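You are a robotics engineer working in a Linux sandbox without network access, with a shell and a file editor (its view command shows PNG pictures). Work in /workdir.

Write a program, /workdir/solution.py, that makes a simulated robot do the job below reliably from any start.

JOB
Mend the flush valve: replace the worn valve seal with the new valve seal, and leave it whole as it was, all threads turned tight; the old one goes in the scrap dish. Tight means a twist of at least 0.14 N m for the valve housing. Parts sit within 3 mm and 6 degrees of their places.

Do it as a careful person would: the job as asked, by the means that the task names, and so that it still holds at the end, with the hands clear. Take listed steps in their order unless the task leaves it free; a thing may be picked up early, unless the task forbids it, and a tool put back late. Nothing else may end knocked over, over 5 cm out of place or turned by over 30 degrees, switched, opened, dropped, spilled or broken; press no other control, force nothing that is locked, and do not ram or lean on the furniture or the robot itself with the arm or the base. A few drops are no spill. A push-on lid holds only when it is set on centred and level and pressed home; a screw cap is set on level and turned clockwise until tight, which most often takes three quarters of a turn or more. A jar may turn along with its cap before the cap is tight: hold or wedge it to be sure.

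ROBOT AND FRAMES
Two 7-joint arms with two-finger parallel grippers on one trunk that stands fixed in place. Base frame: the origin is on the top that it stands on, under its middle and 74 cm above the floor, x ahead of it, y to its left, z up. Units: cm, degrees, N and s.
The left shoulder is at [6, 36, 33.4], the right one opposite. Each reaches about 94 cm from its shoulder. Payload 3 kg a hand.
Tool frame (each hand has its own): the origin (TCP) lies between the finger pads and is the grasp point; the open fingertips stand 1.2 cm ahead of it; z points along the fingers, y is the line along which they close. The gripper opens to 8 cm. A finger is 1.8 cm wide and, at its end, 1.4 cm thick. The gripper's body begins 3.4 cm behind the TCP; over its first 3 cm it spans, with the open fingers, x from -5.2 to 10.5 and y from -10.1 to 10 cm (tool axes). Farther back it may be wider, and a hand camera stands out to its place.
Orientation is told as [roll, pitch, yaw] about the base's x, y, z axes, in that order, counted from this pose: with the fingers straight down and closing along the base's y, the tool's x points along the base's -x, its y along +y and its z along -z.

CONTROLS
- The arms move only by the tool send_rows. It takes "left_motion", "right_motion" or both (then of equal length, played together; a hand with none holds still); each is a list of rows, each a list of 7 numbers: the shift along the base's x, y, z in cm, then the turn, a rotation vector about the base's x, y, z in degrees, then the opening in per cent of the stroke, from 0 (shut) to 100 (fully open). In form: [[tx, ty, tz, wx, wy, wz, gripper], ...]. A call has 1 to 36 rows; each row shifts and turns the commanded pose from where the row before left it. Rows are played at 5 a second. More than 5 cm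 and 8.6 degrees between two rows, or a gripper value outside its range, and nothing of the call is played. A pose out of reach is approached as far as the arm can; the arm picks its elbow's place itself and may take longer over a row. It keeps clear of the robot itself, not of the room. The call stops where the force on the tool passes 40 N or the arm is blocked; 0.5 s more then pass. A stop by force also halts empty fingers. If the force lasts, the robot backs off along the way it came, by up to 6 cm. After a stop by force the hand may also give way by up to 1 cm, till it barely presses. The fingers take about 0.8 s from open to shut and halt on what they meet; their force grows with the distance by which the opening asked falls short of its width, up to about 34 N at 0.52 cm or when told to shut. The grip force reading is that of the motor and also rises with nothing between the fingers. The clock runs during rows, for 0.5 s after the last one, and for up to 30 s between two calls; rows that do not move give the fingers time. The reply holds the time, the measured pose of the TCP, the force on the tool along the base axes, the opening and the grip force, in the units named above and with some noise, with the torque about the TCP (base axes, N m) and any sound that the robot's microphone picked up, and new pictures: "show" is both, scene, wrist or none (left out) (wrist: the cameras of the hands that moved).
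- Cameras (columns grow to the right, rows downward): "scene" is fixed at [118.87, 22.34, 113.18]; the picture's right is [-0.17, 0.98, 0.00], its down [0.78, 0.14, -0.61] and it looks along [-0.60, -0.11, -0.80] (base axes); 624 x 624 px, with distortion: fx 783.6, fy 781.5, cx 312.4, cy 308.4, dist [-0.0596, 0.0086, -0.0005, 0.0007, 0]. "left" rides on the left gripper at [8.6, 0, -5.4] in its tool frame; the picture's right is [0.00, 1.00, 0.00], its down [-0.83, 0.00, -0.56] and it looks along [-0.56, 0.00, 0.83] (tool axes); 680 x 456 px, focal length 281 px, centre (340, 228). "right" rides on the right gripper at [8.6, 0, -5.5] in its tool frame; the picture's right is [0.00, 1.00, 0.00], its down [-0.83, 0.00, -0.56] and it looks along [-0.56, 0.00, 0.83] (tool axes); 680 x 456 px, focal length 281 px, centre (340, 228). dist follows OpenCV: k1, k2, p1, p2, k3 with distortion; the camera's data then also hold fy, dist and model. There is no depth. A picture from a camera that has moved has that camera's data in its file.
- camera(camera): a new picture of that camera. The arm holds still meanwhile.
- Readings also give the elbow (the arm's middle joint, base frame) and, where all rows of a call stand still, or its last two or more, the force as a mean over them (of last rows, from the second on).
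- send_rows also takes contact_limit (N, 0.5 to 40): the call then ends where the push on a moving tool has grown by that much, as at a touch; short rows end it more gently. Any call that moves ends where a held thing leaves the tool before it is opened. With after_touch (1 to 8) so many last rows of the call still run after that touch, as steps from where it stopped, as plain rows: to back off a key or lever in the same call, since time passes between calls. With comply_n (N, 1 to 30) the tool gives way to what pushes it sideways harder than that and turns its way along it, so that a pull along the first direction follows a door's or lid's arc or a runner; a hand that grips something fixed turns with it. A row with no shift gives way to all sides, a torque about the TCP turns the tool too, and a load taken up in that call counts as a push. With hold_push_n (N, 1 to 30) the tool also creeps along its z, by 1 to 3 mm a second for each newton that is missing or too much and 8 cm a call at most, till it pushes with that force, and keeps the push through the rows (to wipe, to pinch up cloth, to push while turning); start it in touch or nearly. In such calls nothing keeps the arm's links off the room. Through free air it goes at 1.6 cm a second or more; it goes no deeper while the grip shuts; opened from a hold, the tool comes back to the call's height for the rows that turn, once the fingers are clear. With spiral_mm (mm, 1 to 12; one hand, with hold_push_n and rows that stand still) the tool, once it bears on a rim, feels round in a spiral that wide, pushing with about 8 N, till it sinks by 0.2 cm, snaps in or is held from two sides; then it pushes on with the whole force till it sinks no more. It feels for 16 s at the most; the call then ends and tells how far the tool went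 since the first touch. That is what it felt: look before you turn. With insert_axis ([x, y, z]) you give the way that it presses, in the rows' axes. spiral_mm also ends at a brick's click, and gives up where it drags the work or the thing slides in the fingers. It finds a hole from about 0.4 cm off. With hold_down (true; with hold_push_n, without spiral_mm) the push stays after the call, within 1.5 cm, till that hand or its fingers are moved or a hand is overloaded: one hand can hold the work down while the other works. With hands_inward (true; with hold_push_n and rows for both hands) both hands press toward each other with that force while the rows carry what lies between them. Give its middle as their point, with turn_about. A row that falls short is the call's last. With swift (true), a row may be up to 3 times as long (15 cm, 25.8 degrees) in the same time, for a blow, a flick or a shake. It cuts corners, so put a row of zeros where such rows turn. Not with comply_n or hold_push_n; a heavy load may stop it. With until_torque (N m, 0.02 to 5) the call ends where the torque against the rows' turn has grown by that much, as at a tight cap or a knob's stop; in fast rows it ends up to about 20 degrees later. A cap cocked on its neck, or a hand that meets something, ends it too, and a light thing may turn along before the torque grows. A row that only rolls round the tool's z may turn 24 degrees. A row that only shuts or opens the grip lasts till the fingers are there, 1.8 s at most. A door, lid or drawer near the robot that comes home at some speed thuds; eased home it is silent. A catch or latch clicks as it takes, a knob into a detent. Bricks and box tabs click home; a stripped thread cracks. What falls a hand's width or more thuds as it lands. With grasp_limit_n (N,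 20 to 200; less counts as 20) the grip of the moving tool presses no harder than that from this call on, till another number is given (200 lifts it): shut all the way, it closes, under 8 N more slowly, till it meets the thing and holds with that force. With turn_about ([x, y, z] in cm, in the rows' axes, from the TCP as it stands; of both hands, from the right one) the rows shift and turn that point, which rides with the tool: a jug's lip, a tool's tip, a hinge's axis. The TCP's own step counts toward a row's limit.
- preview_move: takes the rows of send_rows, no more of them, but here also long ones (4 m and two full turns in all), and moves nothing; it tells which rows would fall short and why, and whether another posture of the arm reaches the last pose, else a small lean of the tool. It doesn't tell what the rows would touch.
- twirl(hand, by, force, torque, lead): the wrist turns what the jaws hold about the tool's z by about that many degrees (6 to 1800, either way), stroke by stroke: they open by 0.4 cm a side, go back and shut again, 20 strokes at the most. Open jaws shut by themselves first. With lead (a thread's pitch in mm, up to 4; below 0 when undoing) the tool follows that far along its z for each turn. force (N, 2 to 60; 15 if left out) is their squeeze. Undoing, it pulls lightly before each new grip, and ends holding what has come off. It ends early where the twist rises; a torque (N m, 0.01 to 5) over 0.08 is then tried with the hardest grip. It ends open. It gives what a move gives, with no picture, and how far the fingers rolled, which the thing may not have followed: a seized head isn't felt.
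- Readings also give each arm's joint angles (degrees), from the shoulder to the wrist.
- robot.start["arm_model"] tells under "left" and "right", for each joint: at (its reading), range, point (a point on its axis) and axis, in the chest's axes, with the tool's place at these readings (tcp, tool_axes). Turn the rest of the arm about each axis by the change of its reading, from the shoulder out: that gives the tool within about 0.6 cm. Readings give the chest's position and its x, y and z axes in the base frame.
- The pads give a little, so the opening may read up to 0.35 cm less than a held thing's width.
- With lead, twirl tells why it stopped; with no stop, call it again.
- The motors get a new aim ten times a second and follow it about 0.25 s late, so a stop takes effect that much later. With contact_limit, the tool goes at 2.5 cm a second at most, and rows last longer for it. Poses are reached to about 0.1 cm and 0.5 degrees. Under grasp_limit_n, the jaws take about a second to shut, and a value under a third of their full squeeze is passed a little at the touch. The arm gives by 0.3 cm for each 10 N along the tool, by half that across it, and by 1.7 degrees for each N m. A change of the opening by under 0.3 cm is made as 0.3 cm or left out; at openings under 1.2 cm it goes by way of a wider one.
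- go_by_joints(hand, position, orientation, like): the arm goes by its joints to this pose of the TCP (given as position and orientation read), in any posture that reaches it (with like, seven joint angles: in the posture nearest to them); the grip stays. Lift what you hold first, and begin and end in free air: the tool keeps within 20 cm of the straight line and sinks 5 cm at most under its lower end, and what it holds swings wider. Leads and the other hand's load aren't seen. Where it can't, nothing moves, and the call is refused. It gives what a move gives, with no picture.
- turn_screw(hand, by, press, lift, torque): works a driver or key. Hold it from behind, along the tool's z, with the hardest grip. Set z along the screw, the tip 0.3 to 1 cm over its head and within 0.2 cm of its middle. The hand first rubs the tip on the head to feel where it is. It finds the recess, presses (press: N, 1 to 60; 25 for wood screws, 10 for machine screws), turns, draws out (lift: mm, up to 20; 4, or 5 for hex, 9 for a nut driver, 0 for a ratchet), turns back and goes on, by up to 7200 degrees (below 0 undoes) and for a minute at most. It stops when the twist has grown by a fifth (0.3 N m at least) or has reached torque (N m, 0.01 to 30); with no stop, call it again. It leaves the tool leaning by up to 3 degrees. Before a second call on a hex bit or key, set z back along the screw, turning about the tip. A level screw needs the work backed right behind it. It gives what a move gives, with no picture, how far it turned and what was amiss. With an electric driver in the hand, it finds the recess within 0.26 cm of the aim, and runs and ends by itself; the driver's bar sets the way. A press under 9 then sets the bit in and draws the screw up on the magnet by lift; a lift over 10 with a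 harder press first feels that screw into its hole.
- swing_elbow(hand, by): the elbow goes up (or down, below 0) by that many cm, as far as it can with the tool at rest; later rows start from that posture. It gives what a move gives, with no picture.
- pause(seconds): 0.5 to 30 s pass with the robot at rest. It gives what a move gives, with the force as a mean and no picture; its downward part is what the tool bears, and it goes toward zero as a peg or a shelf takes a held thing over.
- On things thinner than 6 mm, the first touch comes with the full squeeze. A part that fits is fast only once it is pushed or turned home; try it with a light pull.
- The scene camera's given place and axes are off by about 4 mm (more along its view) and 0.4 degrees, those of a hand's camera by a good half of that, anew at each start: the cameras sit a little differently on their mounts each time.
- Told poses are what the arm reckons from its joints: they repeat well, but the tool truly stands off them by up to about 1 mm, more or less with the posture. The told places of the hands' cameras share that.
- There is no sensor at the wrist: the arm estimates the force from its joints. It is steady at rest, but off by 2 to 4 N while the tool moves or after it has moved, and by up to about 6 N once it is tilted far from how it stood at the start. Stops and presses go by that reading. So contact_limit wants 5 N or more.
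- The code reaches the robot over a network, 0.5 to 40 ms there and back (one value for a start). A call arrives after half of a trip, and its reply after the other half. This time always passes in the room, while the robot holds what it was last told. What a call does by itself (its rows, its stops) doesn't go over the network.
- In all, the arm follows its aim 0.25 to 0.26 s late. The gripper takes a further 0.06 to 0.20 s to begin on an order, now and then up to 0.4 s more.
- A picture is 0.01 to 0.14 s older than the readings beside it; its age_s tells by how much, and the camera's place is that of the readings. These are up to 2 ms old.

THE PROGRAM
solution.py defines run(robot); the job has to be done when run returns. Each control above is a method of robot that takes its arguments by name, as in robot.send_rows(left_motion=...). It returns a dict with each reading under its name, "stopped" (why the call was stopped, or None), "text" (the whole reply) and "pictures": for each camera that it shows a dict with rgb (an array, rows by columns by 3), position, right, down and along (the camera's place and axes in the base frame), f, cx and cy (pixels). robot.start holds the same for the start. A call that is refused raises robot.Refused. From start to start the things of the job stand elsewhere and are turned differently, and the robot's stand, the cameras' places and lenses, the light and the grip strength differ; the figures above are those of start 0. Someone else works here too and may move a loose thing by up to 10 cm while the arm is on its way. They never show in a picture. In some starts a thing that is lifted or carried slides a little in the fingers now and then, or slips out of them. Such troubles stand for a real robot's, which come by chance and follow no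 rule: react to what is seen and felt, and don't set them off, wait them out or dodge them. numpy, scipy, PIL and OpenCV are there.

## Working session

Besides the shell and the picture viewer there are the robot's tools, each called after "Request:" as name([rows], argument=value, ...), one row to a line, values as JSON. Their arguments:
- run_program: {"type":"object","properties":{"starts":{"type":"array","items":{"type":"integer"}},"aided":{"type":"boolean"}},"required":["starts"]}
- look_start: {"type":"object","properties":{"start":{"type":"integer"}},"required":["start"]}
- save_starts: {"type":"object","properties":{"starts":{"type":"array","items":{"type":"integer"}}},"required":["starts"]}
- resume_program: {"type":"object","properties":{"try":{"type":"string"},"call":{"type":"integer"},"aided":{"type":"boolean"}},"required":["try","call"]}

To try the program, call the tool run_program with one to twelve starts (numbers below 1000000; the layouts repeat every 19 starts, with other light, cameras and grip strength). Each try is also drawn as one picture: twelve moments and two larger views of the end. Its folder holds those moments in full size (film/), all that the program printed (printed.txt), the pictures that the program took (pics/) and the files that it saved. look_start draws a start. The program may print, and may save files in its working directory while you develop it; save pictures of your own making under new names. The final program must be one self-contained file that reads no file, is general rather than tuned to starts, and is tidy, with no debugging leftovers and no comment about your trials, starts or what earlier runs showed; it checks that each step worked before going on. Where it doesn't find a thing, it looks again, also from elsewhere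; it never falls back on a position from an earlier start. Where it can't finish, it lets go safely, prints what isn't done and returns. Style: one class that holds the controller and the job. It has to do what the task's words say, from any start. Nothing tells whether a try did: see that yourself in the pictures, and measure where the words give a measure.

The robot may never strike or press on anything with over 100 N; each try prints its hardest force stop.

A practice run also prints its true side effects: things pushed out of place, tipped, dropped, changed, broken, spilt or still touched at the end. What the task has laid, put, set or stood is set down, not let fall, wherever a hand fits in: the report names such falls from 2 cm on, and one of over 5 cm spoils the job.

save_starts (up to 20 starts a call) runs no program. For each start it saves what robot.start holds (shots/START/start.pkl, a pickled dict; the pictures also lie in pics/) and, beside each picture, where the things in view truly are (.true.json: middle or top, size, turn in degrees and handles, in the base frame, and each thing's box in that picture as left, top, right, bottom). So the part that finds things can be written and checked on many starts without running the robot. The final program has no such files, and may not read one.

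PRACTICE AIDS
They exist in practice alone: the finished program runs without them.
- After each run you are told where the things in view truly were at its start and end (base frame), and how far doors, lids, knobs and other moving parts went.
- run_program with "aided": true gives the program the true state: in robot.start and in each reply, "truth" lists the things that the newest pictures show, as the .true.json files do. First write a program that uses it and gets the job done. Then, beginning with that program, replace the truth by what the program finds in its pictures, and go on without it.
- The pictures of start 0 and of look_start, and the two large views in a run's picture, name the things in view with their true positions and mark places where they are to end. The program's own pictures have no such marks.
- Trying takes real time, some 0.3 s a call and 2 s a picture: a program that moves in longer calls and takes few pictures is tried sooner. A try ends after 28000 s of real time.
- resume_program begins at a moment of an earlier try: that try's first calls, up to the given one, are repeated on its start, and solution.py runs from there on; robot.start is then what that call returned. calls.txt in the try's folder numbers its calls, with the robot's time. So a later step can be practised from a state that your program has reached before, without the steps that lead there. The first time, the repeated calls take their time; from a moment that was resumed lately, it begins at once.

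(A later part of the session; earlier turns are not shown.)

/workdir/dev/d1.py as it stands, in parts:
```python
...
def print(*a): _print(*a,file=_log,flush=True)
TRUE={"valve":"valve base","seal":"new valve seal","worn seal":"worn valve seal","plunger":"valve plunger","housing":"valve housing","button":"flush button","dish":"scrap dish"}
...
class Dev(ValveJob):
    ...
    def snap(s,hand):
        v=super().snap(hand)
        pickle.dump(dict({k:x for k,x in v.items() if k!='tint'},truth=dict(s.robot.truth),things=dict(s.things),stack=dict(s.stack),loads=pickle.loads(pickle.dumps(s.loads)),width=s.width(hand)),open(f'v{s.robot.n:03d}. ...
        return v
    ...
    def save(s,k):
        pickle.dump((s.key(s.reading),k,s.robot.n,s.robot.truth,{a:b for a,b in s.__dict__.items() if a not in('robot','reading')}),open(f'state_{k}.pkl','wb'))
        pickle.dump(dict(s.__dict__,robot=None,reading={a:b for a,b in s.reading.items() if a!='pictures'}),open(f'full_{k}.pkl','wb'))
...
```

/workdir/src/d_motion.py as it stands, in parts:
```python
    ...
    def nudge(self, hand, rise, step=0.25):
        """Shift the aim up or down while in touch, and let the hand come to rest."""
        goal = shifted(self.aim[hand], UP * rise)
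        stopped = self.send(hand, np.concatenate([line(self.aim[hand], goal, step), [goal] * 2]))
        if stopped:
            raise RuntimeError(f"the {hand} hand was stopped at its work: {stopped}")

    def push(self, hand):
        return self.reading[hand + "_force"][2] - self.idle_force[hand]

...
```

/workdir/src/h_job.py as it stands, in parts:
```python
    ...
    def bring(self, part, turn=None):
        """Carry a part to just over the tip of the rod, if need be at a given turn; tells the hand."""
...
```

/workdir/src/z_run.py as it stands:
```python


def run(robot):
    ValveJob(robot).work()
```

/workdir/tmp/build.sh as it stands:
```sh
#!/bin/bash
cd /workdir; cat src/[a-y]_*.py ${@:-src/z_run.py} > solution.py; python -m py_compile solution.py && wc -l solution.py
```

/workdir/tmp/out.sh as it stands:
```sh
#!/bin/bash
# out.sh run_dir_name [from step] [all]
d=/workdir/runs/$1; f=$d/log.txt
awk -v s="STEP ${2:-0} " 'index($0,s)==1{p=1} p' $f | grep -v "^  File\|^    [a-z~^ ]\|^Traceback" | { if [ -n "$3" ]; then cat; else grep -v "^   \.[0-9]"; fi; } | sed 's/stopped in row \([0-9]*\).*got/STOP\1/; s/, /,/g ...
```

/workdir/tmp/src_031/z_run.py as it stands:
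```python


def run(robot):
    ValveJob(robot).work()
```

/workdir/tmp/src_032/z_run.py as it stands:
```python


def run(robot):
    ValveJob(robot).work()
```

```bash
cd /workdir && W=260 tmp/out.sh 033_start30 6 all | head -50; W=200 tmp/out.sh 033_start28 6 all | head -75
```

```text
STEP 6 put the new seal on call 212 t 382.8
 .213 389s r 24 p[45.07,-35.83,13.76] o[-0.2,0.1,-15.1] f[-0.1,-0.2,0.0] tz0.06 w5.91 
 spot#214 seal 2 [ 45.06 -35.7 0.4 ] 0.0 err [-0.04 0. 0. ] yaw 99.0 tilt 0
 .215 390s r 2 p[45.06,-35.82,13.76] o[-0.2,0.1,-15.1] f[0.0,-0.2,-0.1] tz0.08 w6.21 
 .216 391s r 6 p[45.05,-35.63,4.78] o[-0.2,0.1,-15.0] f[0.4,0.6,-0.8] tz0.09 w6.21 
 spot#217 seal 2 [ 45.08 -35.68 0.4 ] 0.0 err [-0.02 0.02 0. ] yaw 99.0 tilt 0
 .218 392s r 2 p[45.06,-35.76,3.83] o[0.3,0.0,-15.1] f[0.7,-0.5,-0.3] tz-0.01 w6.21 
 .219 394s r 5 {'contact_limit': 8} p[45.03,-35.65,2.41] o[-0.3,-0.4,-15.0] f[0.0,0.3,1.1] tz0.06 w6.21 
 .220 395s r 4 {'contact_limit': 7} p[45.16,-35.68,1.79] o[-0.2,0.1,-15.0] f[0.1,0.8,0.3] tz-0.02 w6.21 
 .221 397s r 2 p[45.17,-35.63,1.79] o[0.2,-0.1,-14.9] f[0.3,0.6,0.7] tz0.01 w3.66 
 learn#222 seal [ 45.15 -35.55 0.4 ] up [0. 0.] err [ 0.05 0.05 -0. ] yaw 0 99.0 tilt 0
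 .223 399s r 7 p[45.1,-35.66,13.78] o[0.2,0.0,-14.9] f[0.8,-0.4,-2.2] tz-0.02 w3.66 
 .224 402s r 14 p[52.69,-14.45,19.38] o[0.1,0.0,36.9] f[-0.3,1.1,-0.6] tz0.17 w3.66 
 check#225 seal [ 52.55 -14.5 18.04] up [0. 0.] err [-0.05 0. 0.04] yaw 52 150.0 tilt 0
 spot#225 valve 2 [ 52.5 -14.55 0. ] 117.9 err [0. 0.05 0. ] yaw 118.0 tilt 0
 .226 405s r 7 p[52.54,-14.48,16.73] o[0.1,0.0,36.9] f[0.2,-0.5,-0.5] tz0.11 w3.66 
 .227 406s r 3 p[52.67,-14.54,16.06] o[0.1,0.0,36.9] f[0.8,-0.9,-1.0] tz0.1 w3.66 
 .228 407s r 3 p[52.71,-14.49,15.53] o[0.1,0.0,36.9] f[1.1,-0.4,-0.1] tz0.09 w3.66 
 .229 410s r 14 {'contact_limit': 22} p[52.73,-14.46,14.72] o[0.4,-0.1,36.8] f[0.5,-0.9,-0.8] tz0.25 w4.32 STOP14
 .230 411s r 3 p[52.72,-14.47,14.72] o[0.4,-0.1,36.8] f[0.5,-0.8,-1.5] tz0.26 w4.32 
 .231 412s r 3 p[52.72,-14.47,14.72] o[0.3,-0.1,36.8] f[-0.7,-1.5,1.7] tz0.25 w4.32 
 .232 430s r 3 {'hold_push_n': 22,'spiral_mm': 5} p[51.98,-14.41,14.51] o[0.2,-0.3,36.7] f[0.2,-2.7,9.6] tz-0.1 w4.32 the right tool went since the first touch: [-0.73,0.05,-0.2]
 .233 432s r 7 {'contact_limit': 22} p[51.96,-14.38,14.46] o[0.1,-0.6,36.8] f[2.0,0.2,1.1] tz0.0 w4.29 STOP7
 .234 433s r 3 p[51.97,-14.38,14.46] o[0.3,0.0,36.8] f[1.3,-0.1,1.0] tz0.09 w4.29 
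Setback: the seal does not go on the rod
 .235 434s r 5 p[51.86,-14.4,20.32] o[0.4,0.1,36.8] f[0.3,-0.9,-3.5] tz-0.05 w4.29 
 .236 440s r 13 p[57.27,3.2,14.26] o[-0.3,-0.6,75.2] f[-3.9,-4.0,16.9] tz0.04 w4.29 
 check#237 seal [57.3 4. 12.08] up [-0.01 -0.01] err [0. 0.7 0.08] yaw 90 -178.0 tilt 21
 .238 441s r 6 p[57.37,3.29,14.25] o[-0.5,-1.1,75.2] f[1.1,-0.6,-0.7] tz0.22 w4.29 stopped in row 2 (right hand): the force on the tool passed its limit at 48 N (the readings are from after the stop); the commanded pose is now the measured one
Setback: the right hand was stopped on its way: stopped in row 2 (right hand): the force on the tool passed its limit at 48 N (the readings are from after the stop); the commanded pose is now the measured one
 .239 442s r 6 p[57.29,3.29,21.09] o[-0.5,-0.9,75.2] f[-0.1,-1.0,-3.8] tz-0.04 w4.29 
 .240 447s r 8 p[61.16,2.33,14.31] o[0.2,0.0,45.2] f[-1.0,-0.3,1.5] tz0.11 w4.29 
 check#241 seal [61.67 2.89 12.12] up [0. 0.] err [0.47 0.59 0.02] yaw 60 152.0 tilt 21
 .242 448s r 6 p[61.52,2.69,14.16] o[0.0,-1.2,45.2] f[-0.6,-0.6,0.6] tz0.05 w4.29 stopped in row 3 (right hand): the force on the tool passed its limit at 62 N (the readings are from after the stop); the commanded pose is now the measured one
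Setback: the right hand was stopped on its way: stopped in row 3 (right hand): the force on the tool passed its limit at 62 N (the readings are from after the stop); the commanded pose is now the measured one
 .243 450s r 6 p[61.48,2.67,21.05] o[-0.1,-1.0,45.2] f[1.2,0.0,-2.9] tz-0.09 w4.29 
 .244 454s r 5 p[61.02,2.49,14.21] o[0.0,-0.1,45.1] f[1.7,-0.5,-3.7] tz0.04 w4.29 
 check#245 seal [61.56 3.03 12.02] up [-0. 0.] err [ 0.56 0.53 -0.08] yaw 60 152.0 tilt 19
 .246 455s r 6 p[61.36,2.69,14.14] o[-0.2,-1.4,45.1] f[0.8,-0.1,-0.8] tz0.04 w4.29 stopped in row 3 (right hand): the force on the tool passed its limit at 45 N (the readings are from after the stop); the commanded pose is now the measured one
Setback: the right hand was stopped on its way: stopped in row 3 (right hand): the force on the tool passed its limit at 45 N (the readings are from after the stop); the commanded pose is now the measured one
FAILED put the new seal on
END ('valve',array([61.3, 2.6, 0. ]),128.0,0) ('seal',array([61.4, 2.7,12.1]),152.0,17) ('worn seal',array([44.2,15.3, 0.4]),149.0,0) ('plunger',array([ 61.5,-61.6, 0. ]),60.0,0) ('housing',array([ 62.9,-45.1, 0. ]),142.0,0) ('button',array([ 62.9,-29.9, 0. ])
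249 454.9 s camera
STEP 6 put the new seal on call 273 t 512.1
 POSTURE left [-11.7 17.7 18.1 130.7 47. 56.7 40.1] -> [ 51. 20. 30. 128. 18. 34. 79.]
 .274 515s l 10 p[52.15,20.44,46.1] o[0.4,44.8,69.4] f[-0.1,0.7,0.1] tz0.05 w5.9 
 .275 517s l 0 {'like': [18,6,23,121,31,63,72]} p[41.35,-4.71,27.93] o[5.3,29.7,48.6] f[-0.3,1.5,0.6] tz0.05 w5.9 
 .276 519s l 0 {'like': [51,20,30,128,18,34,79]} p[11.35,-18.7,13.77] o[0.2,19.9,15.0] f[0.3,0.5,0.2] tz0.23 w5.9 
 .277 520s l 2 p[11.39,-18.7,13.79] o[0.2,19.9,15.1] f[0.4,0.4,0.1] tz0.22 w5.9 
 -> [ 51.1 20.1 29.9 128.3 18.1 34. 79.3] True
 spot#278 seal 2 [ 11.16 -18.58 0.4 ] 0.0 err [-0.04 0.02 0. ] yaw 8.0 tilt 0
 .279 521s l 2 p[11.47,-18.68,13.81] o[-0.4,19.9,14.9] f[-0.7,-0.4,0.9] tz0.21 w6.22 
 .280 523s l 6 p[11.31,-18.56,4.81] o[-0.4,20.3,14.8] f[0.5,1.5,1.9] tz0.28 w6.22 
 spot#281 seal 2 [ 11.14 -18.57 0.4 ] 0.0 err [-0.06 0.03 0. ] yaw 8.0 tilt 0
 .282 524s l 3 p[11.23,-18.53,3.75] o[0.2,19.9,15.1] f[-1.1,0.3,0.8] tz0.17 w6.22 
 .283 525s l 5 {'contact_limit': 8} p[11.26,-18.53,2.46] o[-0.3,19.9,14.8] f[0.0,0.0,0.1] tz0.23 w6.22 
 .284 527s l 4 {'contact_limit': 7} p[11.25,-18.57,1.87] o[0.0,19.9,14.9] f[0.4,0.9,1.6] tz0.2 w6.19 
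 .285 529s l 2 p[11.29,-18.53,1.88] o[0.0,19.8,14.9] f[-0.3,1.4,3.4] tz0.24 w3.58 
 learn#286 seal [ 10.68 -18.68 0.4 ] up [0. 0.] err [-0.12 0.02 0. ] yaw 0 15.0 tilt 0
 .287 531s l 7 p[11.25,-18.53,13.75] o[0.0,19.8,14.9] f[0.7,0.6,-1.5] tz0.04 w3.58 
 .288 536s l 12 p[41.12,-20.82,13.48] o[0.1,19.9,15.3] f[-0.6,0.7,-0.7] tz0.17 w3.58 
 check#289 seal [ 40.52 -20.98 11.93] up [ 0. -0.] err [-0.08 0.02 -0.07] yaw 0 15.0 tilt 0
 .290 538s l 6 p[41.15,-20.85,4.5] o[0.1,19.9,15.3] f[-1.6,0.4,-0.4] tz0.18 w3.58 
 .291 539s l 5 {'contact_limit': 8} p[41.08,-20.89,2.62] o[0.1,19.9,15.3] f[0.7,0.6,1.3] tz0.2 w3.58 
 .292 542s l 20 {'contact_limit': 5} p[41.06,-20.91,1.47] o[0.1,19.9,15.3] f[0.5,0.7,1.2] tz0.22 w3.58 STOP10
 .293 543s l 2 p[41.06,-20.91,1.47] o[0.1,19.9,15.3] f[0.3,0.5,0.7] tz0.24 w5.57 
 .294 545s l 7 p[41.11,-20.87,13.46] o[0.1,19.9,15.3] f[-1.1,0.8,-2.9] tz0.07 w5.57 
 spot#295 seal 2 [ 40.46 -21.06 0. ] 0.4 err [-0.04 0.04 0. ] yaw 15.0 tilt 0
 .296 553s l 36 p[27.12,65.59,44.95] o[-0.1,0.4,58.5] f[1.0,-0.3,0.3] tz-0.04 w5.57 
 .297 554s l 3 p[24.95,66.0,45.87] o[-0.2,0.1,59.9] f[2.7,-0.2,-1.5] tz0.0 w5.57 
 .298 559s r 20 p[40.39,-21.1,13.45] o[0.0,-0.2,105.3] f[-2.3,-0.3,-2.4] tz0.01 w2.33 
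 spot#299 seal 2 [ 40.52 -21.1 0. ] 0.4 err [ 0.02 -0. 0. ] yaw 15.0 tilt 0
 .300 560s r 2 p[40.39,-21.11,13.45] o[0.0,-0.2,105.3] f[-2.3,-0.5,-2.3] tz0.01 w6.24 
 .301 562s r 6 p[40.6,-21.14,4.4] o[0.1,0.3,105.3] f[0.7,2.2,-2.4] tz0.15 w6.24 
 spot#302 seal 2 [ 40.5 -21.11 0. ] 0.4 err [-0. -0.01 0. ] yaw 15.0 tilt 0
 .303 563s r 3 p[40.45,-21.06,3.42] o[-0.3,-0.2,105.3] f[-1.8,0.6,-1.8] tz0.09 w6.24 
 .304 565s r 5 {'contact_limit': 8} p[40.44,-21.07,2.0] o[0.2,-0.1,105.3] f[-1.0,0.7,-0.9] tz0.13 w6.24 
 .305 566s r 4 {'contact_limit': 7} p[40.51,-21.12,1.34] o[0.2,0.4,105.3] f[-1.4,0.2,-1.5] tz0.15 w6.24 
 .306 568s r 2 p[40.54,-21.1,1.33] o[0.1,0.4,105.7] f[-2.1,1.6,-0.5] tz0.15 w3.72 
 learn#307 seal [ 40.52 -21.13 -0. ] up [ 0. -0.] err [ 0.02 -0.13 -0. ] yaw 0 15.0 tilt 0
 .308 570s r 7 p[40.51,-21.12,13.34] o[0.2,0.4,105.7] f[-1.5,-1.0,-3.5] tz0.05 w3.72 
 .309 573s r 13 p[40.63,-1.24,19.29] o[-0.1,0.2,143.9] f[1.3,-3.2,-1.7] tz-0.05 w3.72 
 check#310 seal [40.55 -1.22 17.94] up [ 0. -0.] err [-0.05 -0.02 -0.06] yaw 39 53.0 tilt 0
 spot#310 valve 2 NOT FOUND (array([47.9, 4.1, 0. ]),-29.0,0)
 spot#310 valve 14 [47.96 4.1 0. ] -29.6 err [0.06 0. 0. ] yaw -29.0 tilt 0
 .311 575s r 7 p[48.06,4.07,19.31] o[0.2,0.4,121.0] f[-1.5,0.8,-2.5] tz0.07 w3.72 
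 check#312 seal [48.02 4.04 18.04] up [0. 0.] err [ 0.02 -0.06 0.04] yaw 16 30.0 tilt 0
 spot#312 valve 2 [47.91 4.08 0. ] -29.5 err [ 0.01 -0.02 0. ] yaw -29.0 tilt 0
 .313 577s r 7 p[47.95,4.08,16.73] o[0.2,0.4,120.5] f[-1.1,-0.3,-1.6] tz0.06 w3.72 
 .314 578s r 3 p[47.94,4.09,15.97] o[0.1,0.3,120.6] f[-1.9,-0.5,-2.5] tz0.07 w3.58 
 .315 580s r 3 p[47.94,4.08,15.48] o[0.1,0.3,120.6] f[-0.7,0.5,-1.6] tz0.13 w3.58 
 .316 582s r 14 {'contact_limit': 22} p[48.0,4.26,15.1] o[-0.2,0.3,120.6] f[-1.5,0.1,-1.7] tz0.07 w3.58 STOP11
 .317 583s r 3 p[47.93,4.13,15.12] o[-0.2,0.3,120.6] f[-0.9,0.4,-2.7] tz0.05 w3.58 
 .318 584s r 3 p[47.94,4.14,15.12] o[-0.3,0.3,120.6] f[-0.7,0.0,-0.2] tz0.05 w3.58 
 .319 602s r 3 {'hold_push_n': 22,'spiral_mm': 5} p[47.46,4.0,15.07] o[-0.2,0.6,120.6] f[0.6,-1.7,6.1] tz0.07 w3.58 the right tool went since the first touch: [-0.5,-0.12,-0.03]
 .320 604s r 11 {'contact_limit': 22} p[47.35,4.02,14.75] o[-0.3,0.7,120.6] f[-2.1,-0.2,-2.7] tz0.15 w3.55 STOP10
 .321 605s r 3 p[47.37,4.01,14.8] o[0.1,0.6,120.6] f[-2.3,-1.0,-3.7] tz0.14 w3.55 
Setback: the seal does not go on the rod
 .322 607s r 5 p[47.36,3.98,20.32] o[0.1,0.6,120.6] f[0.0,-1.1,-3.3] tz-0.04 w3.55 
 .323 612s r 14 p[47.96,-14.98,13.23] o[-0.1,0.6,75.5] f[-0.6,1.0,-2.5] tz0.05 w3.55 
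 check#324 seal [ 47.99 -14.2 11.09] up [-0. 0.] err [-0.11 0. -0.11] yaw -30 -31.0 tilt 19
 .325 614s r 6 p[48.01,-15.81,5.15] o[0.1,0.2,75.5] f[-0.5,1.1,-1.1] tz0.11 w3.55 
 .326 615s r 5 {'contact_limit': 8} p[47.98,-15.75,3.18] o[0.1,0.2,75.5] f[-1.0,-0.5,-1.5] tz0.2 w3.55 
 .327 618s r 20 {'contact_limit': 5} p[47.97,-15.81,1.67] o[0.1,0.2,75.5] f[0.5,-0.2,-0.5] tz0.12 w3.55 STOP12
 .328 619s r 2 p[47.97,-15.81,1.67] o[0.1,0.2,75.5] f[0.3,-0.2,-0.5] tz0.11 w5.64 
 .329 621s r 7 p[47.89,-15.77,13.67] o[0.1,0.2,75.5] f[-0.5,-0.3,-3.1] tz0.06 w5.64 
 spot#330 seal 2 [ 48.32 -15.32 0. ] -29.8 err [ 0.02 -0.12 0. ] yaw -29.0 tilt 0
 .331 623s r 4 p[48.38,-15.36,13.37] o[0.1,0.2,75.0] f[-0.9,-0.8,-2.1] tz-0.02 w5.64 
 spot#332 seal 2 [ 48.32 -15.3 0. ] -29.8 err [ 0.02 -0.1 0. ] yaw -29.0 tilt 0
 .333 624s r 2 p[48.38,-15.36,13.37] o[0.1,0.2,75.0] f[-0.8,-0.9,-2.4] tz-0.02 w6.24 
 .334 626s r 6 p[48.31,-15.31,4.48] o[-0.2,0.0,75.0] f[0.2,1.2,-1.1] tz0.04 w6.24 
 spot#335 seal 2 [ 48.31 -15.34 0. ] -29.8 err [ 0.01 -0.14 0. ] yaw -29.0 tilt 0
 .336 627s r 3 p[48.36,-15.28,3.38] o[0.2,0.2,75.5] f[-1.0,0.9,-2.5] tz0.08 w6.24 
 .337 629s r 5 {'contact_limit': 8} p[48.29,-15.36,1.97] o[0.1,-0.2,75.2] f[-0.2,0.0,-1.4] tz0.18 w6.24 
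 .338 630s r 3 {'contact_limit': 7} p[48.27,-15.38,1.37] o[0.1,-0.2,75.2] f[-0.5,0.5,-1.7] tz0.16 w6.24 
 .339 631s r 2 p[48.28,-15.38,1.37] o[0.1,-0.2,75.2] f[-0.4,0.4,-1.7] tz0.16 w3.62 
 learn#340 seal [ 48.31 -15.33 0. ] up [-0. -0.] err [ 0.01 -0.13 0. ] yaw -30 -29.0 tilt 0
 .341 633s r 7 p[48.28,-15.38,13.4] o[0.1,-0.2,75.2] f[-1.0,0.7,-3.3] tz0.06 w3.62 
```

```bash
cd /workdir && W=200 tmp/out.sh 033_start27 6 | head -30; W=200 tmp/out.sh 033_start31 6 | head -30; W=300 tmp/out.sh 033_start22 6 all | head -42
```

```text
STEP 6 put the new seal on call 318 t 608.8
 spot#320 seal 2 [ 23.56 -14.86 0.4 ] 0.0 err [-0.04 0.04 0. ] yaw 40.0 tilt 0
 spot#323 seal 2 [ 23.59 -14.8 0.4 ] 0.0 err [-0.01 0.1 0. ] yaw 40.0 tilt 0
 learn#328 seal [ 23.65 -14.8 0.4 ] up [0. 0.] err [-0.05 0.1 0. ] yaw 0 40.0 tilt 0
 POSTURE left [ 32.6 19.9 37.4 129.6 -20.2 35.9 -5.1] -> [102. 36. -76. 125. 45. 54. 63.]
 -> [101.4 36.3 -75.3 124.9 44.6 54. 62.9] True
 check#335 seal [53. 8.74 17.87] up [ 0. -0.] err [-0.3 -0.16 -0.03] yaw 154 -151.0 tilt 2
 spot#335 valve 2 [53.27 9.44 0. ] 93.0 err [-0.23 -0.06 0. ] yaw 93.0 tilt 0
Setback: the seal has slid in the fingers
 check#337 seal [58.34 46.52 11.96] up [-0.01 0. ] err [-0.06 -0.28 -0.04] yaw -120 -65.0 tilt 2
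 spot#343 seal 2 [58.54 46.51 0. ] -119.9 err [-0.06 -0.19 0. ] yaw -65.0 tilt 0
 spot#345 seal 2 [58.51 46.48 0. ] -119.9 err [-0.09 -0.22 0. ] yaw -65.0 tilt 0
 spot#348 seal 2 [58.6 46.35 0. ] -119.9 err [-0. -0.35 0. ] yaw -65.0 tilt 0
 learn#353 seal [58.07 46.46 0. ] up [-0. 0.] err [-0.03 -0.54 0. ] yaw -120 -82.0 tilt 0
 check#356 seal [53.18 9.33 17.95] up [-0. -0.] err [-0.52 -0.17 0.05] yaw 153 -169.0 tilt 1
 spot#356 valve 2 [53.3 9.48 0. ] 92.8 err [-0.2 -0.02 0. ] yaw 93.0 tilt 0
 spot#366 valve 2 [53.7 9.63 0. ] 92.7 err [-0.3 -0.07 0. ] yaw 93.0 tilt 0
 spot#368 valve 2 [53.74 9.71 0. ] 92.9 err [-0.26 0.01 0. ] yaw 93.0 tilt 0
STEP 7 push the seal home with the plunger call 373 t 706.9
 POSTURE left [ 96.4 29.4 -69.5 125.5 36.8 49.6 36.3] -> [-39. -38. -14. 134. -8. 83. -49.]
 -> [-38.1 -38.5 -14.4 134.4 -9. 83.3 -48.4] True
 spot#381 plunger 2 [69.04 7.44 0. ] 59.9 err [-0.06 0.04 0. ] yaw 61.0 tilt 0
 spot#384 plunger 2 [69.05 7.49 0. ] 59.9 err [-0.05 0.09 0. ] yaw 61.0 tilt 0
 learn#389 plunger [69.06 7.51 -0. ] up [-0. 0.] err [-0.04 0.11 -0. ] yaw 60 61.0 tilt 0
 check#392 plunger [53.66 9.7 18.08] up [ 0. -0.] err [-0.14 0. 0.08] yaw 63 64.0 tilt 0
 spot#392 valve 2 [53.85 9.75 0. ] 93.0 err [-0.15 0.05 0. ] yaw 93.0 tilt 0
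 check#404 plunger [53.89 9.79 4.8 ] up [-0. -0.] err [-0.11 -0.01 0. ] yaw 63 63.0 tilt 0
 spot#408 valve 2 [53.84 9.72 0. ] 92.9 err [-0.16 0.02 0. ] yaw 93.0 tilt 0
STEP 8 set the housing on call 408 t 766.4
 spot#410 housing 2 [30.12 0.02 0. ] 90.2 err [0.02 0.02 0. ] yaw 171.0 tilt 0
STEP 6 put the new seal on call 232 t 409.1
 spot#234 seal 2 [ 18.63 -14.57 0.4 ] 0.0 err [-0.07 0.13 0. ] yaw 71.0 tilt 0
 spot#237 seal 2 [ 18.69 -14.61 0.4 ] 0.0 err [-0.01 0.09 0. ] yaw 71.0 tilt 0
 learn#242 seal [ 18.21 -14.3 0.4 ] up [-0. 0.] err [-0.09 0.1 -0. ] yaw 0 63.0 tilt 0
 check#245 seal [ 39.1 -19.53 11.88] up [-0. 0.] err [-0. 0.07 -0.02] yaw 0 63.0 tilt 0
 spot#251 seal 2 [ 38.96 -19.54 0. ] 0.1 err [-0.14 0.06 0. ] yaw 63.0 tilt 0
 spot#253 seal 2 [ 38.99 -19.48 0. ] 0.1 err [-0.11 0.12 0. ] yaw 63.0 tilt 0
 spot#256 seal 2 [ 39.02 -19.47 0. ] 0.1 err [-0.08 0.13 0. ] yaw 63.0 tilt 0
 learn#261 seal [ 39.34 -20.01 0. ] up [-0. 0.] err [-0.06 0.09 0. ] yaw 0 46.0 tilt 1
 check#264 seal [42.27 -0.46 17.71] up [0. 0.] err [ 0.07 -0.06 -0.09] yaw -28 20.0 tilt 3
 spot#264 valve 2 [42.35 0.12 0. ] -0.9 err [0.05 0.12 0. ] yaw -1.0 tilt 0
Setback: the seal has slid in the fingers
 check#266 seal [ 41.81 -19.81 11.53] up [-0. 0.] err [-0.19 -0.51 -0.17] yaw -60 -12.0 tilt 8
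 spot#272 seal 2 [ 42.38 -18.77 0. ] -59.6 err [0.18 0.13 0. ] yaw -11.0 tilt 0
 spot#274 seal 2 [ 42.38 -18.71 0. ] -59.6 err [0.18 0.19 0. ] yaw -11.0 tilt 0
 spot#277 seal 2 [ 42.39 -18.74 0. ] -59.6 err [0.19 0.16 0. ] yaw -11.0 tilt 0
 learn#282 seal [ 42.49 -18.74 0. ] up [-0. 0.] err [0.19 0.26 0. ] yaw -60 -12.0 tilt 0
 check#285 seal [42.32 0.09 18. ] up [-0. 0.] err [-0.08 0.19 0. ] yaw 14 62.0 tilt 0
 spot#285 valve 2 [42.22 0.05 0. ] -1.1 err [-0.08 0.05 0. ] yaw -1.0 tilt 0
 spot#295 valve 2 [42.33 -0.08 0. ] -1.1 err [-0.07 0.02 0. ] yaw -1.0 tilt 0
 spot#297 valve 2 [42.32 -0.08 0. ] -1.2 err [-0.08 0.02 0. ] yaw -1.0 tilt 0
STEP 7 push the seal home with the plunger call 302 t 520.3
 spot#304 plunger 2 [74.94 13.5 0. ] 29.9 err [-0.06 0. 0. ] yaw 32.0 tilt 0
 spot#307 plunger 2 [74.98 13.52 0. ] 29.9 err [-0.02 0.02 0. ] yaw 32.0 tilt 0
 learn#312 plunger [74.99 13.49 -0. ] up [-0. -0.] err [-0.01 -0.01 -0. ] yaw 30 32.0 tilt 0
 check#315 plunger [42.31 -0.14 17.88] up [0. 0.] err [ 0.01 -0.04 -0.12] yaw 44 46.0 tilt 0
 spot#315 valve 2 [42.32 -0.07 0. ] -1.2 err [-0.08 0.03 0. ] yaw -1.0 tilt 0
 check#327 plunger [42.29 0.03 4.83] up [-0. 0.] err [-0.01 0.03 -0.07] yaw 44 46.0 tilt 1
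 spot#330 valve 2 [42.24 0.05 0. ] -1.2 err [-0.06 0.05 0. ] yaw -1.0 tilt 0
STEP 8 set the housing on call 330 t 562.1
STEP 6 put the new seal on call 218 t 400.0
 .219 409s r 36 p[35.23,-64.72,42.06] o[0.1,5.9,-47.6] f[2.6,0.5,0.3] tz0.24 w5.9 
 .220 411s r 7 p[24.95,-65.95,46.06] o[0.0,0.2,-44.7] f[1.7,-0.2,-0.1] tz0.01 w5.9 
 POSTURE left [ 19.8 -66.7 -44.2 130.7 -41.4 104. -73.1] -> [ 54. 12. 20. 138. 32. 30. -105.]
 .221 412s l 2 p[24.92,65.98,45.88] o[-0.1,0.1,-59.9] f[0.6,-0.2,0.7] tz0.01 w2.3 
 .222 414s l 0 {'like': [36,-40,-14,124,-8,90,-81]} p[40.09,27.5,54.99] o[5.6,-1.6,-104.7] f[0.6,-1.6,1.0] tz-0.08 w2.3 
 .223 416s l 0 {'like': [52,-14,16,116,24,76,-89]} p[17.62,-12.88,45.9] o[-0.2,-19.7,-150.0] f[1.2,-1.2,-0.6] tz-0.06 w2.3 
 .224 419s l 10 p[17.86,-13.05,13.78] o[0.1,-20.0,-150.1] f[0.5,-1.2,-0.6] tz-0.06 w2.3 
 -> [ 53.1 12. 20.5 138.1 31.9 29.9 -104.7] True
 spot#225 seal 2 [ 17.88 -12.81 0.4 ] 0.0 err [0.18 0.09 0. ] yaw 45.0 tilt 0
 .226 420s l 2 p[17.84,-13.03,13.82] o[0.4,-20.4,-150.2] f[0.8,-1.8,-0.2] tz-0.15 w6.2 
 .227 422s l 6 p[17.94,-12.78,4.79] o[0.4,-20.3,-150.2] f[0.0,1.1,1.1] tz0.11 w6.2 
 spot#228 seal 2 [ 17.99 -12.82 0.4 ] 0.0 err [0.29 0.08 0. ] yaw 45.0 tilt 0
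 .229 423s l 2 p[18.08,-12.76,3.82] o[-0.4,-19.9,-149.9] f[-1.3,0.9,1.0] tz0.01 w6.2 
 .230 424s l 5 {'contact_limit': 8} p[18.09,-12.76,2.41] o[-0.2,-20.1,-149.6] f[-0.7,1.2,2.4] tz0.11 w6.2 
 .231 426s l 4 {'contact_limit': 7} p[18.07,-12.75,1.84] o[0.0,-19.8,-150.2] f[-0.5,0.8,5.9] tz0.11 w6.2 
 .232 428s l 2 p[18.06,-12.73,1.85] o[0.0,-20.0,-150.3] f[0.2,1.0,6.9] tz-0.01 w3.46 
 learn#233 seal [ 17.76 -13.04 0.4 ] up [-0. 0.] err [ 0.56 0.16 -0. ] yaw 0 29.0 tilt 0
 .234 430s l 7 p[18.05,-12.72,13.77] o[0.2,-20.0,-150.2] f[0.1,-2.1,-1.1] tz-0.17 w3.44 
 .235 435s l 9 p[31.62,-28.07,13.42] o[0.0,-19.8,-120.3] f[0.7,0.0,0.9] tz-0.04 w3.44 
 check#236 seal [ 31.44 -28.54 11.94] up [-0. -0.] err [ 0.34 0.36 -0.06] yaw 30 59.0 tilt 0
 .237 436s l 6 p[31.68,-28.09,4.54] o[0.0,-20.2,-120.4] f[1.0,-0.8,0.0] tz-0.11 w3.44 
 .238 438s l 5 {'contact_limit': 8} p[31.69,-28.02,2.43] o[0.0,-20.3,-120.4] f[-0.5,-1.3,0.8] tz0.02 w3.44 
 .239 440s l 20 {'contact_limit': 5} p[31.68,-28.04,1.43] o[0.0,-20.2,-120.4] f[0.4,-0.2,2.4] tz-0.05 w3.44 STOP9
 .240 442s l 2 p[31.68,-28.04,1.43] o[0.0,-20.2,-120.4] f[0.6,-0.3,2.2] tz-0.05 w5.64 
 .241 444s l 7 p[31.67,-28.0,13.49] o[0.0,-19.9,-120.4] f[-1.2,0.7,-1.2] tz-0.04 w5.64 
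 spot#242 seal 2 [ 31.28 -28.71 0. ] 29.9 err [0.18 0.19 0. ] yaw 59.0 tilt 0
 POSTURE left [ 58.9 34.5 8.2 103.5 21.8 32.6 -72.6] -> [ 38. 46. 38. 91. -33. 55. -33.]
 .243 446s l 10 p[31.64,-28.0,45.85] o[0.0,-19.9,-120.4] f[0.3,-1.4,-0.3] tz-0.11 w5.64 
 .244 448s l 0 {'like': [42,35,46,58,-25,95,-41]} p[31.33,-28.72,45.83] o[0.2,0.1,-120.1] f[-0.3,0.4,-0.1] tz0.1 w5.64 
 .245 451s l 10 p[31.15,-28.71,13.36] o[-0.2,0.1,-120.2] f[-0.9,-0.7,1.5] tz0.07 w5.64 
 -> [ 38.7 46. 37.2 90.6 -32.1 54.8 -33.7] True
 spot#246 seal 2 [ 31.28 -28.73 0. ] 29.9 err [0.18 0.17 0. ] yaw 59.0 tilt 0
 .247 452s l 2 p[31.18,-28.73,13.38] o[-0.2,0.0,-120.1] f[-1.2,-0.9,1.8] tz0.05 w6.24 
 .248 454s l 6 p[31.3,-28.74,4.39] o[0.2,-0.3,-120.1] f[0.9,0.2,1.2] tz0.07 w6.24 
 spot#249 seal 2 [ 31.34 -28.66 0. ] 29.9 err [0.24 0.24 0. ] yaw 59.0 tilt 0
 .250 455s l 2 p[31.39,-28.61,3.43] o[-0.4,0.1,-120.0] f[-0.2,-1.2,0.2] tz0.07 w6.24 
 .251 456s l 5 {'contact_limit': 8} p[31.33,-28.7,1.95] o[0.1,0.2,-120.0] f[0.2,-2.6,1.4] tz0.11 w6.24 
 .252 457s l 3 {'contact_limit': 7} p[31.34,-28.69,1.38] o[0.2,-0.3,-120.0] f[-0.4,-1.8,0.7] tz-0.01 w6.24 
 .253 459s l 2 p[31.33,-28.69,1.38] o[0.2,-0.3,-120.0] f[-0.6,-1.7,0.8] tz-0.01 w3.43 
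 learn#254 seal [ 31.41 -28.68 0. ] up [0. 0.] err [0.21 0.22 0. ] yaw 30 60.0 tilt 0
 .255 461s l 7 p[31.36,-28.63,13.37] o[0.2,-0.3,-120.0] f[-1.0,-0.7,-0.9] tz-0.06 w3.43 
```

```bash
cd /workdir && for d in runs/02[4-9]_* runs/03*; do f=$d/log.txt; [ -f $f ] || continue; awk -v d=${d#runs/} '/^STEP 6/{p=1} /^STEP 7/{p=0} p&&/check#.* seal/{c=$0} p&&/spot#.* valve/{v=$0} p&&/contact_limit.: (2[0-9]|1[0-9])/&&c{print d; print c; print v; print prev; c=""; n=5} n>0{print; n--} {prev=$0}' $f; done | sed 's/stopped in row \([0-9]*\).*got/STOP\1/; s/, /,/g; s/  */ /g; s/ o\[[^]]*\]//; s/ tz[-0-9.]*//; s/up \[[^]]*\]//; s/yaw.*tilt/tilt/; s/the [a-z]* tool went since the first touch//; s/.contact_limit.: //' | cut -c1-130
```

```text
025_start16
 check#228 seal [ 51.24 -15.29 18.09]  err [-0.06 -0.09 0.09] tilt 0
 spot#228 valve 2 [ 51.23 -15.37 0. ] 56.4 err [0.03 0.03 0. ] tilt 0
 .231 412s r 2 p[51.21,-15.37,15.66] f[1.3,-0.3,-0.1] w3.62 
 .232 416s r 26 {26} p[51.35,-15.38,14.26] f[0.4,-0.3,-0.4] w4.3 STOP18
 .233 417s r 3 p[51.21,-15.41,14.27] f[0.3,0.3,0.3] w4.3 
 .234 434s r 3 {'hold_push_n': 9,'spiral_mm': 5} p[50.97,-15.84,14.1] f[0.9,0.3,7.3] w4.3 : [-0.29,-0.44,-0.17]
 .235 436s r 16 {26} p[50.94,-15.8,13.94] f[0.0,0.8,-0.2] w4.3 STOP9
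 .236 438s r 3 p[50.83,-15.8,13.97] f[-0.9,0.4,0.3] w4.3 
029_start16
 check#228 seal [ 51.31 -15.31 17.99]  err [-0.09 -0.01 -0.01] tilt 0
 spot#228 valve 2 [ 51.23 -15.36 0. ] 56.4 err [0.03 0.04 0. ] tilt 0
 .231 412s r 2 p[51.19,-15.48,15.64] f[-0.4,1.0,-0.1] w3.6 
 .232 414s r 14 {22} p[51.21,-15.48,14.78] f[0.6,0.2,-1.3] w4.3 STOP12
 .233 416s r 3 p[51.21,-15.45,14.81] f[0.4,0.5,-2.1] w4.3 
 .234 417s r 3 p[51.23,-15.45,14.78] f[0.6,0.4,1.9] w4.3 
 .235 434s r 3 {'hold_push_n': 22,'spiral_mm': 5} p[50.79,-15.71,13.53] f[0.4,0.0,6.9] w4.3 : [-0.46,-0.29,-1.13]
 .236 435s r 4 p[50.68,-15.69,13.53] f[-0.8,0.4,0.4] w4.3 
031_start0
 check#249 seal [40.19 6.33 17.99]  err [-0.01 -0.07 -0.01] tilt 0
 spot#249 valve 2 [40.12 5.94 0. ] 58.5 err [0.02 0.04 0. ] tilt 0
 .252 445s r 3 p[40.12,5.96,15.65] f[0.3,1.2,-0.2] w3.8 
 .253 448s r 14 {22} p[40.12,6.01,14.76] f[0.7,0.8,0.0] w4.46 STOP14
 .254 449s r 3 p[40.13,6.01,14.76] f[-0.5,-0.1,0.9] w4.46 
 .255 466s r 3 {'hold_push_n': 22,'spiral_mm': 5} p[40.58,6.1,14.31] f[-2.0,1.4,7.9] w4.46 : [0.42,0.06,-0.43]
 .256 468s r 4 p[40.59,5.89,14.33] f[-0.1,-0.4,1.7] w4.46 
 .257 469s r 2 p[40.59,5.89,14.32] f[0.4,0.5,0.6] w6.04 
031_start4
 check#224 seal [40.21 -5.13 18.13]  err [0.21 0.27 0.03] tilt 0
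 spot#224 valve 2 [40.25 -5.21 0. ] 23.9 err [0.15 0.09 0. ] tilt 0
 .227 377s l 2 p[40.27,-4.99,15.61] f[-0.6,0.4,-0.3] w3.55 
 .228 380s l 14 {22} p[40.31,-5.01,15.01] f[0.6,0.3,0.3] w4.24 STOP11
 .229 381s l 3 p[40.27,-4.91,15.01] f[0.0,0.7,-0.6] w4.28 
 .230 388s l 3 {'hold_push_n': 22,'spiral_mm': 5} p[40.32,-4.96,10.39] f[0.0,-0.4,0.3] w4.28 : [0.02,-0.07,-4.61] stopped in row 3
 .231 389s l 2 p[40.32,-4.96,10.39] f[-0.5,0.0,-0.3] w5.87 
 .232 391s l 7 p[40.26,-4.99,19.0] f[-0.6,0.7,-1.4] w5.87 
032_start1
 check#270 seal [33.85 -1.43 18. ]  err [-0.05 0.27 -0. ] tilt 0
 spot#270 valve 2 [34.17 -1.35 0. ] 28.7 err [-0.03 0.05 0. ] tilt 0
 .273 491s l 3 p[34.17,-1.82,15.6] f[-0.1,-0.7,1.5] w3.76 
 .274 494s l 14 {22} p[34.23,-1.86,14.96] f[0.5,-0.5,1.3] w4.14 STOP10
 .275 495s l 3 p[34.22,-1.86,14.96] f[0.6,-1.0,0.8] w4.29 
 .276 496s l 3 p[34.21,-1.8,14.89] f[0.7,-2.2,2.5] w4.29 
 .277 505s l 3 {'hold_push_n': 22,'spiral_mm': 5} p[34.11,-1.65,10.38] f[-1.5,0.4,2.8] w4.29 : [-0.1,0.14,-4.51] stopped in row 3 
 .278 506s l 2 p[34.11,-1.65,10.38] f[-0.7,-0.5,0.8] w5.89 
032_start14
 check#239 seal [39.66 -5.82 18.05]  err [-0.04 0.08 -0.05] tilt 0
 spot#239 valve 2 [39.71 -5.96 0. ] 107.1 err [ 0.01 -0.06 0. ] tilt 0
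 .242 415s r 2 p[39.74,-6.03,15.68] f[0.8,0.3,1.1] w3.51 
 .243 418s r 14 {22} p[39.82,-5.95,14.95] f[0.3,-0.2,2.4] w4.15 STOP9
 .244 419s r 3 p[39.82,-5.95,14.95] f[0.7,0.0,2.2] w4.28 
 .245 425s r 3 {'hold_push_n': 22,'spiral_mm': 5} p[39.79,-5.96,10.35] f[1.8,-1.5,2.0] w4.28 : [0.02,0.02,-4.23] stopped in row 3 
 .246 426s r 2 p[39.79,-5.96,10.35] f[1.5,-2.4,1.8] w5.88 
 .247 428s r 7 p[39.83,-6.02,18.98] f[0.6,-0.4,1.1] w5.88 
032_start15
 check#297 seal [ 41.85 -24.06 17.95]  err [-0.05 -0.16 -0.05] tilt 0
 spot#297 valve 2 [ 41.88 -24.01 0. ] 4.0 err [-0.02 0.09 0. ] tilt 0
 .300 520s r 3 p[41.86,-23.91,15.62] f[-1.5,-0.8,-0.2] w3.56 
 .301 523s r 14 {22} p[41.97,-23.9,14.98] f[-1.0,-0.6,-0.4] w3.8 STOP12
 .302 524s r 3 p[41.89,-23.95,15.0] f[-0.7,-0.2,-0.7] w4.28 
 .303 526s r 3 p[41.91,-23.95,14.95] f[0.0,-0.5,1.1] w4.28 
 .304 531s r 3 {'hold_push_n': 22,'spiral_mm': 5} p[41.88,-23.93,10.35] f[-0.4,-2.4,0.1] w4.28 : [-0.02,0.01,-4.6] stopped in row 
 .305 532s r 2 p[41.88,-23.93,10.35] f[-0.2,-2.2,-0.3] w5.89 
032_start7
 check#242 seal [ 48.16 -17.14 18.56]  err [-1.34 0.26 1.16] tilt 3
 spot#242 valve 2 [ 49.13 -17.37 0. ] 97.9 err [ 0.03 -0.07 0. ] tilt 0
 .245 424s r 3 p[50.03,-17.66,15.65] f[3.5,-1.9,17.6] w3.1 
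 .246 426s r 17 {22} p[50.17,-17.65,15.49] f[-0.3,0.5,2.1] w3.1 STOP8
 .247 427s r 3 p[50.15,-17.65,15.49] f[-1.1,0.6,1.4] w3.1 
 .248 429s r 6 p[50.27,-17.57,15.48] f[-3.8,-2.7,22.4] w3.1 
 .249 430s r 3 p[50.3,-17.56,15.48] f[-2.8,-2.2,20.0] w3.1 
 .250 446s r 3 {'hold_push_n': 22,'spiral_mm': 5} p[50.58,-17.09,15.48] f[0.6,0.4,1.0] w3.1 : [0.27,0.45,0.0] stopped in row 3 (ri
032_start7
 check#257 seal [ 48.82 -17.58 18.11]  err [-1.58 -0.58 1.21] tilt 5
 spot#257 valve 2 [ 49.72 -16.61 0. ] 97.6 err [ 0.22 -0.11 0. ] tilt 0
 .260 462s r 3 p[50.52,-16.42,15.75] f[-6.0,0.1,27.2] w3.1 
 .261 463s r 17 {22} p[50.57,-16.36,15.72] f[-1.1,0.5,5.0] w3.1 stopped in row 4 (right hand): the force on the tool passed its li
 .262 464s r 3 p[50.56,-16.36,15.72] f[-1.4,0.5,4.6] w3.1 
 .263 465s r 7 p[50.69,-16.36,15.69] f[-0.4,2.3,4.9] w3.17 stopped in row 5 (right hand): the force on the tool passed its limit a
Setback: the right hand was stopped at its work: stopped in row 5 (right hand): the force on the tool passed its limit at 50 N (th
 .264 467s r 4 p[50.65,-16.4,20.0] f[-1.1,1.6,-0.8] w3.17 
032_start7
 check#266 seal [ 49.63 -16.55 18.02]  err [ 0.13 -1.65 0.92] tilt 7
 spot#266 valve 2 [ 49.47 -16.68 0. ] 96.9 err [ 0.07 -0.08 0. ] tilt 0
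 .269 474s r 3 p[49.58,-15.96,15.66] f[-1.7,1.6,15.2] w3.17 
 .270 476s r 17 {22} p[49.56,-15.95,15.66] f[1.0,2.5,3.6] w3.17 STOP6
 .271 477s r 3 p[49.55,-15.95,15.66] f[1.0,2.4,3.2] w3.17 
 .272 479s r 5 p[49.58,-15.95,15.65] f[-3.4,2.0,24.8] w3.17 
 .273 480s r 4 p[49.59,-15.96,15.66] f[0.4,2.0,11.7] w3.17 
 .274 481s r 4 p[49.61,-15.97,15.65] f[-2.5,2.2,20.7] w3.17 
032_start7
 check#280 seal [ 49.51 -16.64 17.99]  err [ 0.61 -1.64 0.89] tilt 7
 spot#280 valve 2 [ 49.52 -17.1 0. ] 96.5 err [ 0.02 -0. 0. ] tilt 0
 .283 508s r 3 p[49.44,-16.42,15.64] f[-1.0,1.2,9.8] w3.13 
 .284 510s r 16 {22} p[49.42,-16.39,15.63] f[1.1,-0.5,2.4] w3.13 STOP6
 .285 511s r 3 p[49.33,-16.38,15.66] f[0.9,0.0,1.7] w3.13 
 .286 512s r 4 p[49.34,-16.37,15.65] f[-5.4,-0.4,17.4] w3.13 
 .287 513s r 4 p[49.37,-16.38,15.65] f[-2.8,-0.4,10.9] w3.13 
 .288 530s r 3 {'hold_push_n': 22,'spiral_mm': 5} p[49.02,-16.69,15.65] f[0.5,0.0,8.3] w3.13 : [-0.34,-0.32,0.01]
032_start7
 check#293 seal [ 49.5 -17.07 18.02]  err [ 0.6 -1.57 0.82] tilt 7
 spot#293 valve 2 [ 49.76 -17.35 0. ] 96.1 err [ 0.06 -0.05 0. ] tilt 0
 .296 540s r 3 p[49.64,-16.69,15.65] f[-1.8,1.4,15.1] w3.13 
 .297 542s r 16 {22} p[49.7,-16.71,15.65] f[-0.3,2.2,3.9] w3.13 STOP6
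 .298 543s r 3 p[49.69,-16.71,15.65] f[-0.5,2.1,3.1] w3.13 
 .299 544s r 5 p[49.82,-16.71,15.64] f[-5.5,2.7,24.6] w3.13 
 .300 546s r 4 p[49.84,-16.72,15.64] f[-1.5,2.3,12.1] w3.13 
 .301 547s r 3 p[49.85,-16.72,15.63] f[-0.9,1.8,17.7] w3.13 
033_start21
 check#273 seal [ 31.68 -31.62 18.04]  err [-0.22 0.18 0.04] tilt 0
 spot#273 valve 2 [ 31.48 -31.44 0. ] 127.4 err [-0.12 -0.04 0. ] tilt 0
 .276 529s l 3 p[31.43,-31.38,15.51] f[-0.4,-0.6,0.7] w3.6 
 .277 532s l 14 {22} p[31.48,-31.45,14.82] f[-0.7,-0.1,1.6] w4.26 STOP14
 .278 534s l 3 p[31.47,-31.35,14.82] f[-0.8,0.4,1.3] w4.26 
 .279 539s l 3 {'hold_push_n': 22,'spiral_mm': 5} p[31.5,-31.52,10.36] f[-0.1,0.4,2.0] w4.29 : [0.03,-0.12,-4.03] stopped in row 3
 .280 540s l 2 p[31.5,-31.52,10.36] f[0.1,0.0,1.3] w5.87 
 .281 542s l 7 p[31.51,-31.51,19.0] f[0.2,-0.7,-0.1] w5.87 
033_start22
 check#260 seal [42.95 8.49 17.9 ]  err [-0.15 0.19 0. ] tilt 0
 spot#260 valve 2 [42.97 8.42 0. ] 110.6 err [-0.03 0.02 0. ] tilt 0
 .263 474s l 2 p[42.98,8.34,15.65] f[1.5,-0.6,0.0] w3.43 
 .264 476s l 14 {22} p[43.11,8.41,15.03] f[0.7,-0.3,0.4] w3.43 STOP9
 .265 478s l 3 p[42.98,8.33,15.06] f[0.7,0.3,1.2] w3.43 
 .266 484s l 3 {'hold_push_n': 22,'spiral_mm': 5} p[42.89,8.32,10.37] f[-1.2,0.0,1.9] w4.26 : [-0.15,-0.1,-4.58] stopped in row 3 
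 .267 485s l 2 p[42.89,8.32,10.37] f[-0.1,-0.2,0.9] w5.86 
 .268 487s l 7 p[42.94,8.36,19.06] f[1.4,-1.5,-0.6] w5.86 
033_start27
 check#356 seal [53.18 9.33 17.95]  err [-0.52 -0.17 0.05] tilt 1
 spot#356 valve 2 [53.3 9.48 0. ] 92.8 err [-0.2 -0.02 0. ] tilt 0
 .359 678s l 3 p[53.18,9.03,15.59] f[-2.1,0.8,1.0] w3.5 
 .360 680s l 14 {22} p[53.22,8.99,15.15] f[-1.4,0.6,2.1] w3.5 STOP10
 .361 681s l 3 p[53.14,9.02,15.16] f[-1.7,0.2,0.3] w3.5 
 .362 682s l 3 p[53.14,9.01,15.11] f[-1.8,-0.5,2.4] w3.5 
 .363 690s l 3 {'hold_push_n': 22,'spiral_mm': 5} p[53.27,9.06,10.23] f[-1.2,-0.4,2.8] w4.28 : [0.14,0.05,-4.88] stopped in row 3 
 .364 691s l 2 p[53.26,9.06,10.23] f[-1.0,-0.1,1.6] w5.88 
033_start28
 check#312 seal [48.02 4.04 18.04]  err [ 0.02 -0.06 0.04] tilt 0
 spot#312 valve 2 [47.91 4.08 0. ] -29.5 err [ 0.01 -0.02 0. ] tilt 0
 .315 580s r 3 p[47.94,4.08,15.48] f[-0.7,0.5,-1.6] w3.58 
 .316 582s r 14 {22} p[48.0,4.26,15.1] f[-1.5,0.1,-1.7] w3.58 STOP11
 .317 583s r 3 p[47.93,4.13,15.12] f[-0.9,0.4,-2.7] w3.58 
 .318 584s r 3 p[47.94,4.14,15.12] f[-0.7,0.0,-0.2] w3.58 
 .319 602s r 3 {'hold_push_n': 22,'spiral_mm': 5} p[47.46,4.0,15.07] f[0.6,-1.7,6.1] w3.58 : [-0.5,-0.12,-0.03]
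 .320 604s r 11 {22} p[47.35,4.02,14.75] f[-2.1,-0.2,-2.7] w3.55 STOP10
033_start28
 check#343 seal [47.91 4.03 18.09]  err [ 0.01 -0.17 0.09] tilt 0
 spot#343 valve 2 [47.87 4.36 0. ] -29.7 err [-0.03 -0.04 0. ] tilt 0
 .346 641s r 3 p[47.84,4.42,15.44] f[-1.3,0.4,-1.6] w3.62 
 .347 644s r 14 {22} p[47.94,4.52,14.81] f[-1.0,0.0,-0.1] w4.3 STOP13
 .348 645s r 3 p[47.83,4.47,14.8] f[-0.9,0.2,-0.5] w4.3 
 .349 652s r 3 {'hold_push_n': 22,'spiral_mm': 5} p[48.03,4.39,14.23] f[-1.1,0.4,0.7] w4.3 : [0.15,-0.13,-0.55] stopped in row 3 (
 .350 654s r 2 p[48.02,4.38,14.22] f[-0.8,0.8,-0.7] w5.88 
 .351 655s r 5 p[48.06,4.4,19.06] f[-0.7,-0.9,-1.8] w5.88 
033_start30
 check#225 seal [ 52.55 -14.5 18.04]  err [-0.05 0. 0.04] tilt 0
 spot#225 valve 2 [ 52.5 -14.55 0. ] 117.9 err [0. 0.05 0. ] tilt 0
 .228 407s r 3 p[52.71,-14.49,15.53] f[1.1,-0.4,-0.1] w3.66 
 .229 410s r 14 {22} p[52.73,-14.46,14.72] f[0.5,-0.9,-0.8] w4.32 STOP14
 .230 411s r 3 p[52.72,-14.47,14.72] f[0.5,-0.8,-1.5] w4.32 
 .231 412s r 3 p[52.72,-14.47,14.72] f[-0.7,-1.5,1.7] w4.32 
 .232 430s r 3 {'hold_push_n': 22,'spiral_mm': 5} p[51.98,-14.41,14.51] f[0.2,-2.7,9.6] w4.32 : [-0.73,0.05,-0.2]
 .233 432s r 7 {22} p[51.96,-14.38,14.46] f[2.0,0.2,1.1] w4.29 STOP7
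033_start31
 check#285 seal [42.32 0.09 18. ]  err [-0.08 0.19 0. ] tilt 0
 spot#285 valve 2 [42.22 0.05 0. ] -1.1 err [-0.08 0.05 0. ] tilt 0
 .288 490s l 2 p[42.34,0.06,15.57] f[0.6,-0.2,2.2] w3.53 
 .289 493s l 14 {22} p[42.37,0.05,14.87] f[0.2,-0.8,2.2] w4.26 STOP11
 .290 494s l 3 p[42.37,0.04,14.87] f[0.3,-0.7,1.0] w4.26 
 .291 495s l 3 p[42.37,0.04,14.87] f[-0.5,-0.3,4.6] w4.26 
 .292 504s l 3 {'hold_push_n': 22,'spiral_mm': 5} p[42.34,-0.05,10.41] f[0.3,-0.2,2.2] w4.26 : [-0.04,-0.08,-4.46] stopped in row 
 .293 505s l 2 p[42.34,-0.04,10.41] f[-0.1,0.1,1.8] w5.88 
```

```bash
cd /workdir && cat > dev/x1.py <<'E'
def main(j):
    hand=j.bring("seal")
    j.save(20); print('SAVED',j.robot.n)
    def tr():
        j.snap(hand); print('    TRUE seal',j.tr('seal'),'valve',j.tr('valve'))
    tr()
    for k in range(14):
        j.nudge(hand,-0.1)
        if j.push(hand)>13: break
    tr()
E
tmp/build.sh dev/d1.py dev/x1.py; grep STEP runs/033_start30/log.txt
```

```text
1718 solution.py
STEP 0 look over the table call 0 t 0.0
STEP 1 pull the button off call 17 t 37.8
STEP 2 unscrew the housing call 47 t 106.0
STEP 3 lift the plunger off call 143 t 242.2
STEP 4 pull the worn seal off call 162 t 277.0
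STEP 5 lay the worn seal in the scrap dish call 202 t 363.8
STEP 6 put the new seal on call 212 t 382.8
```

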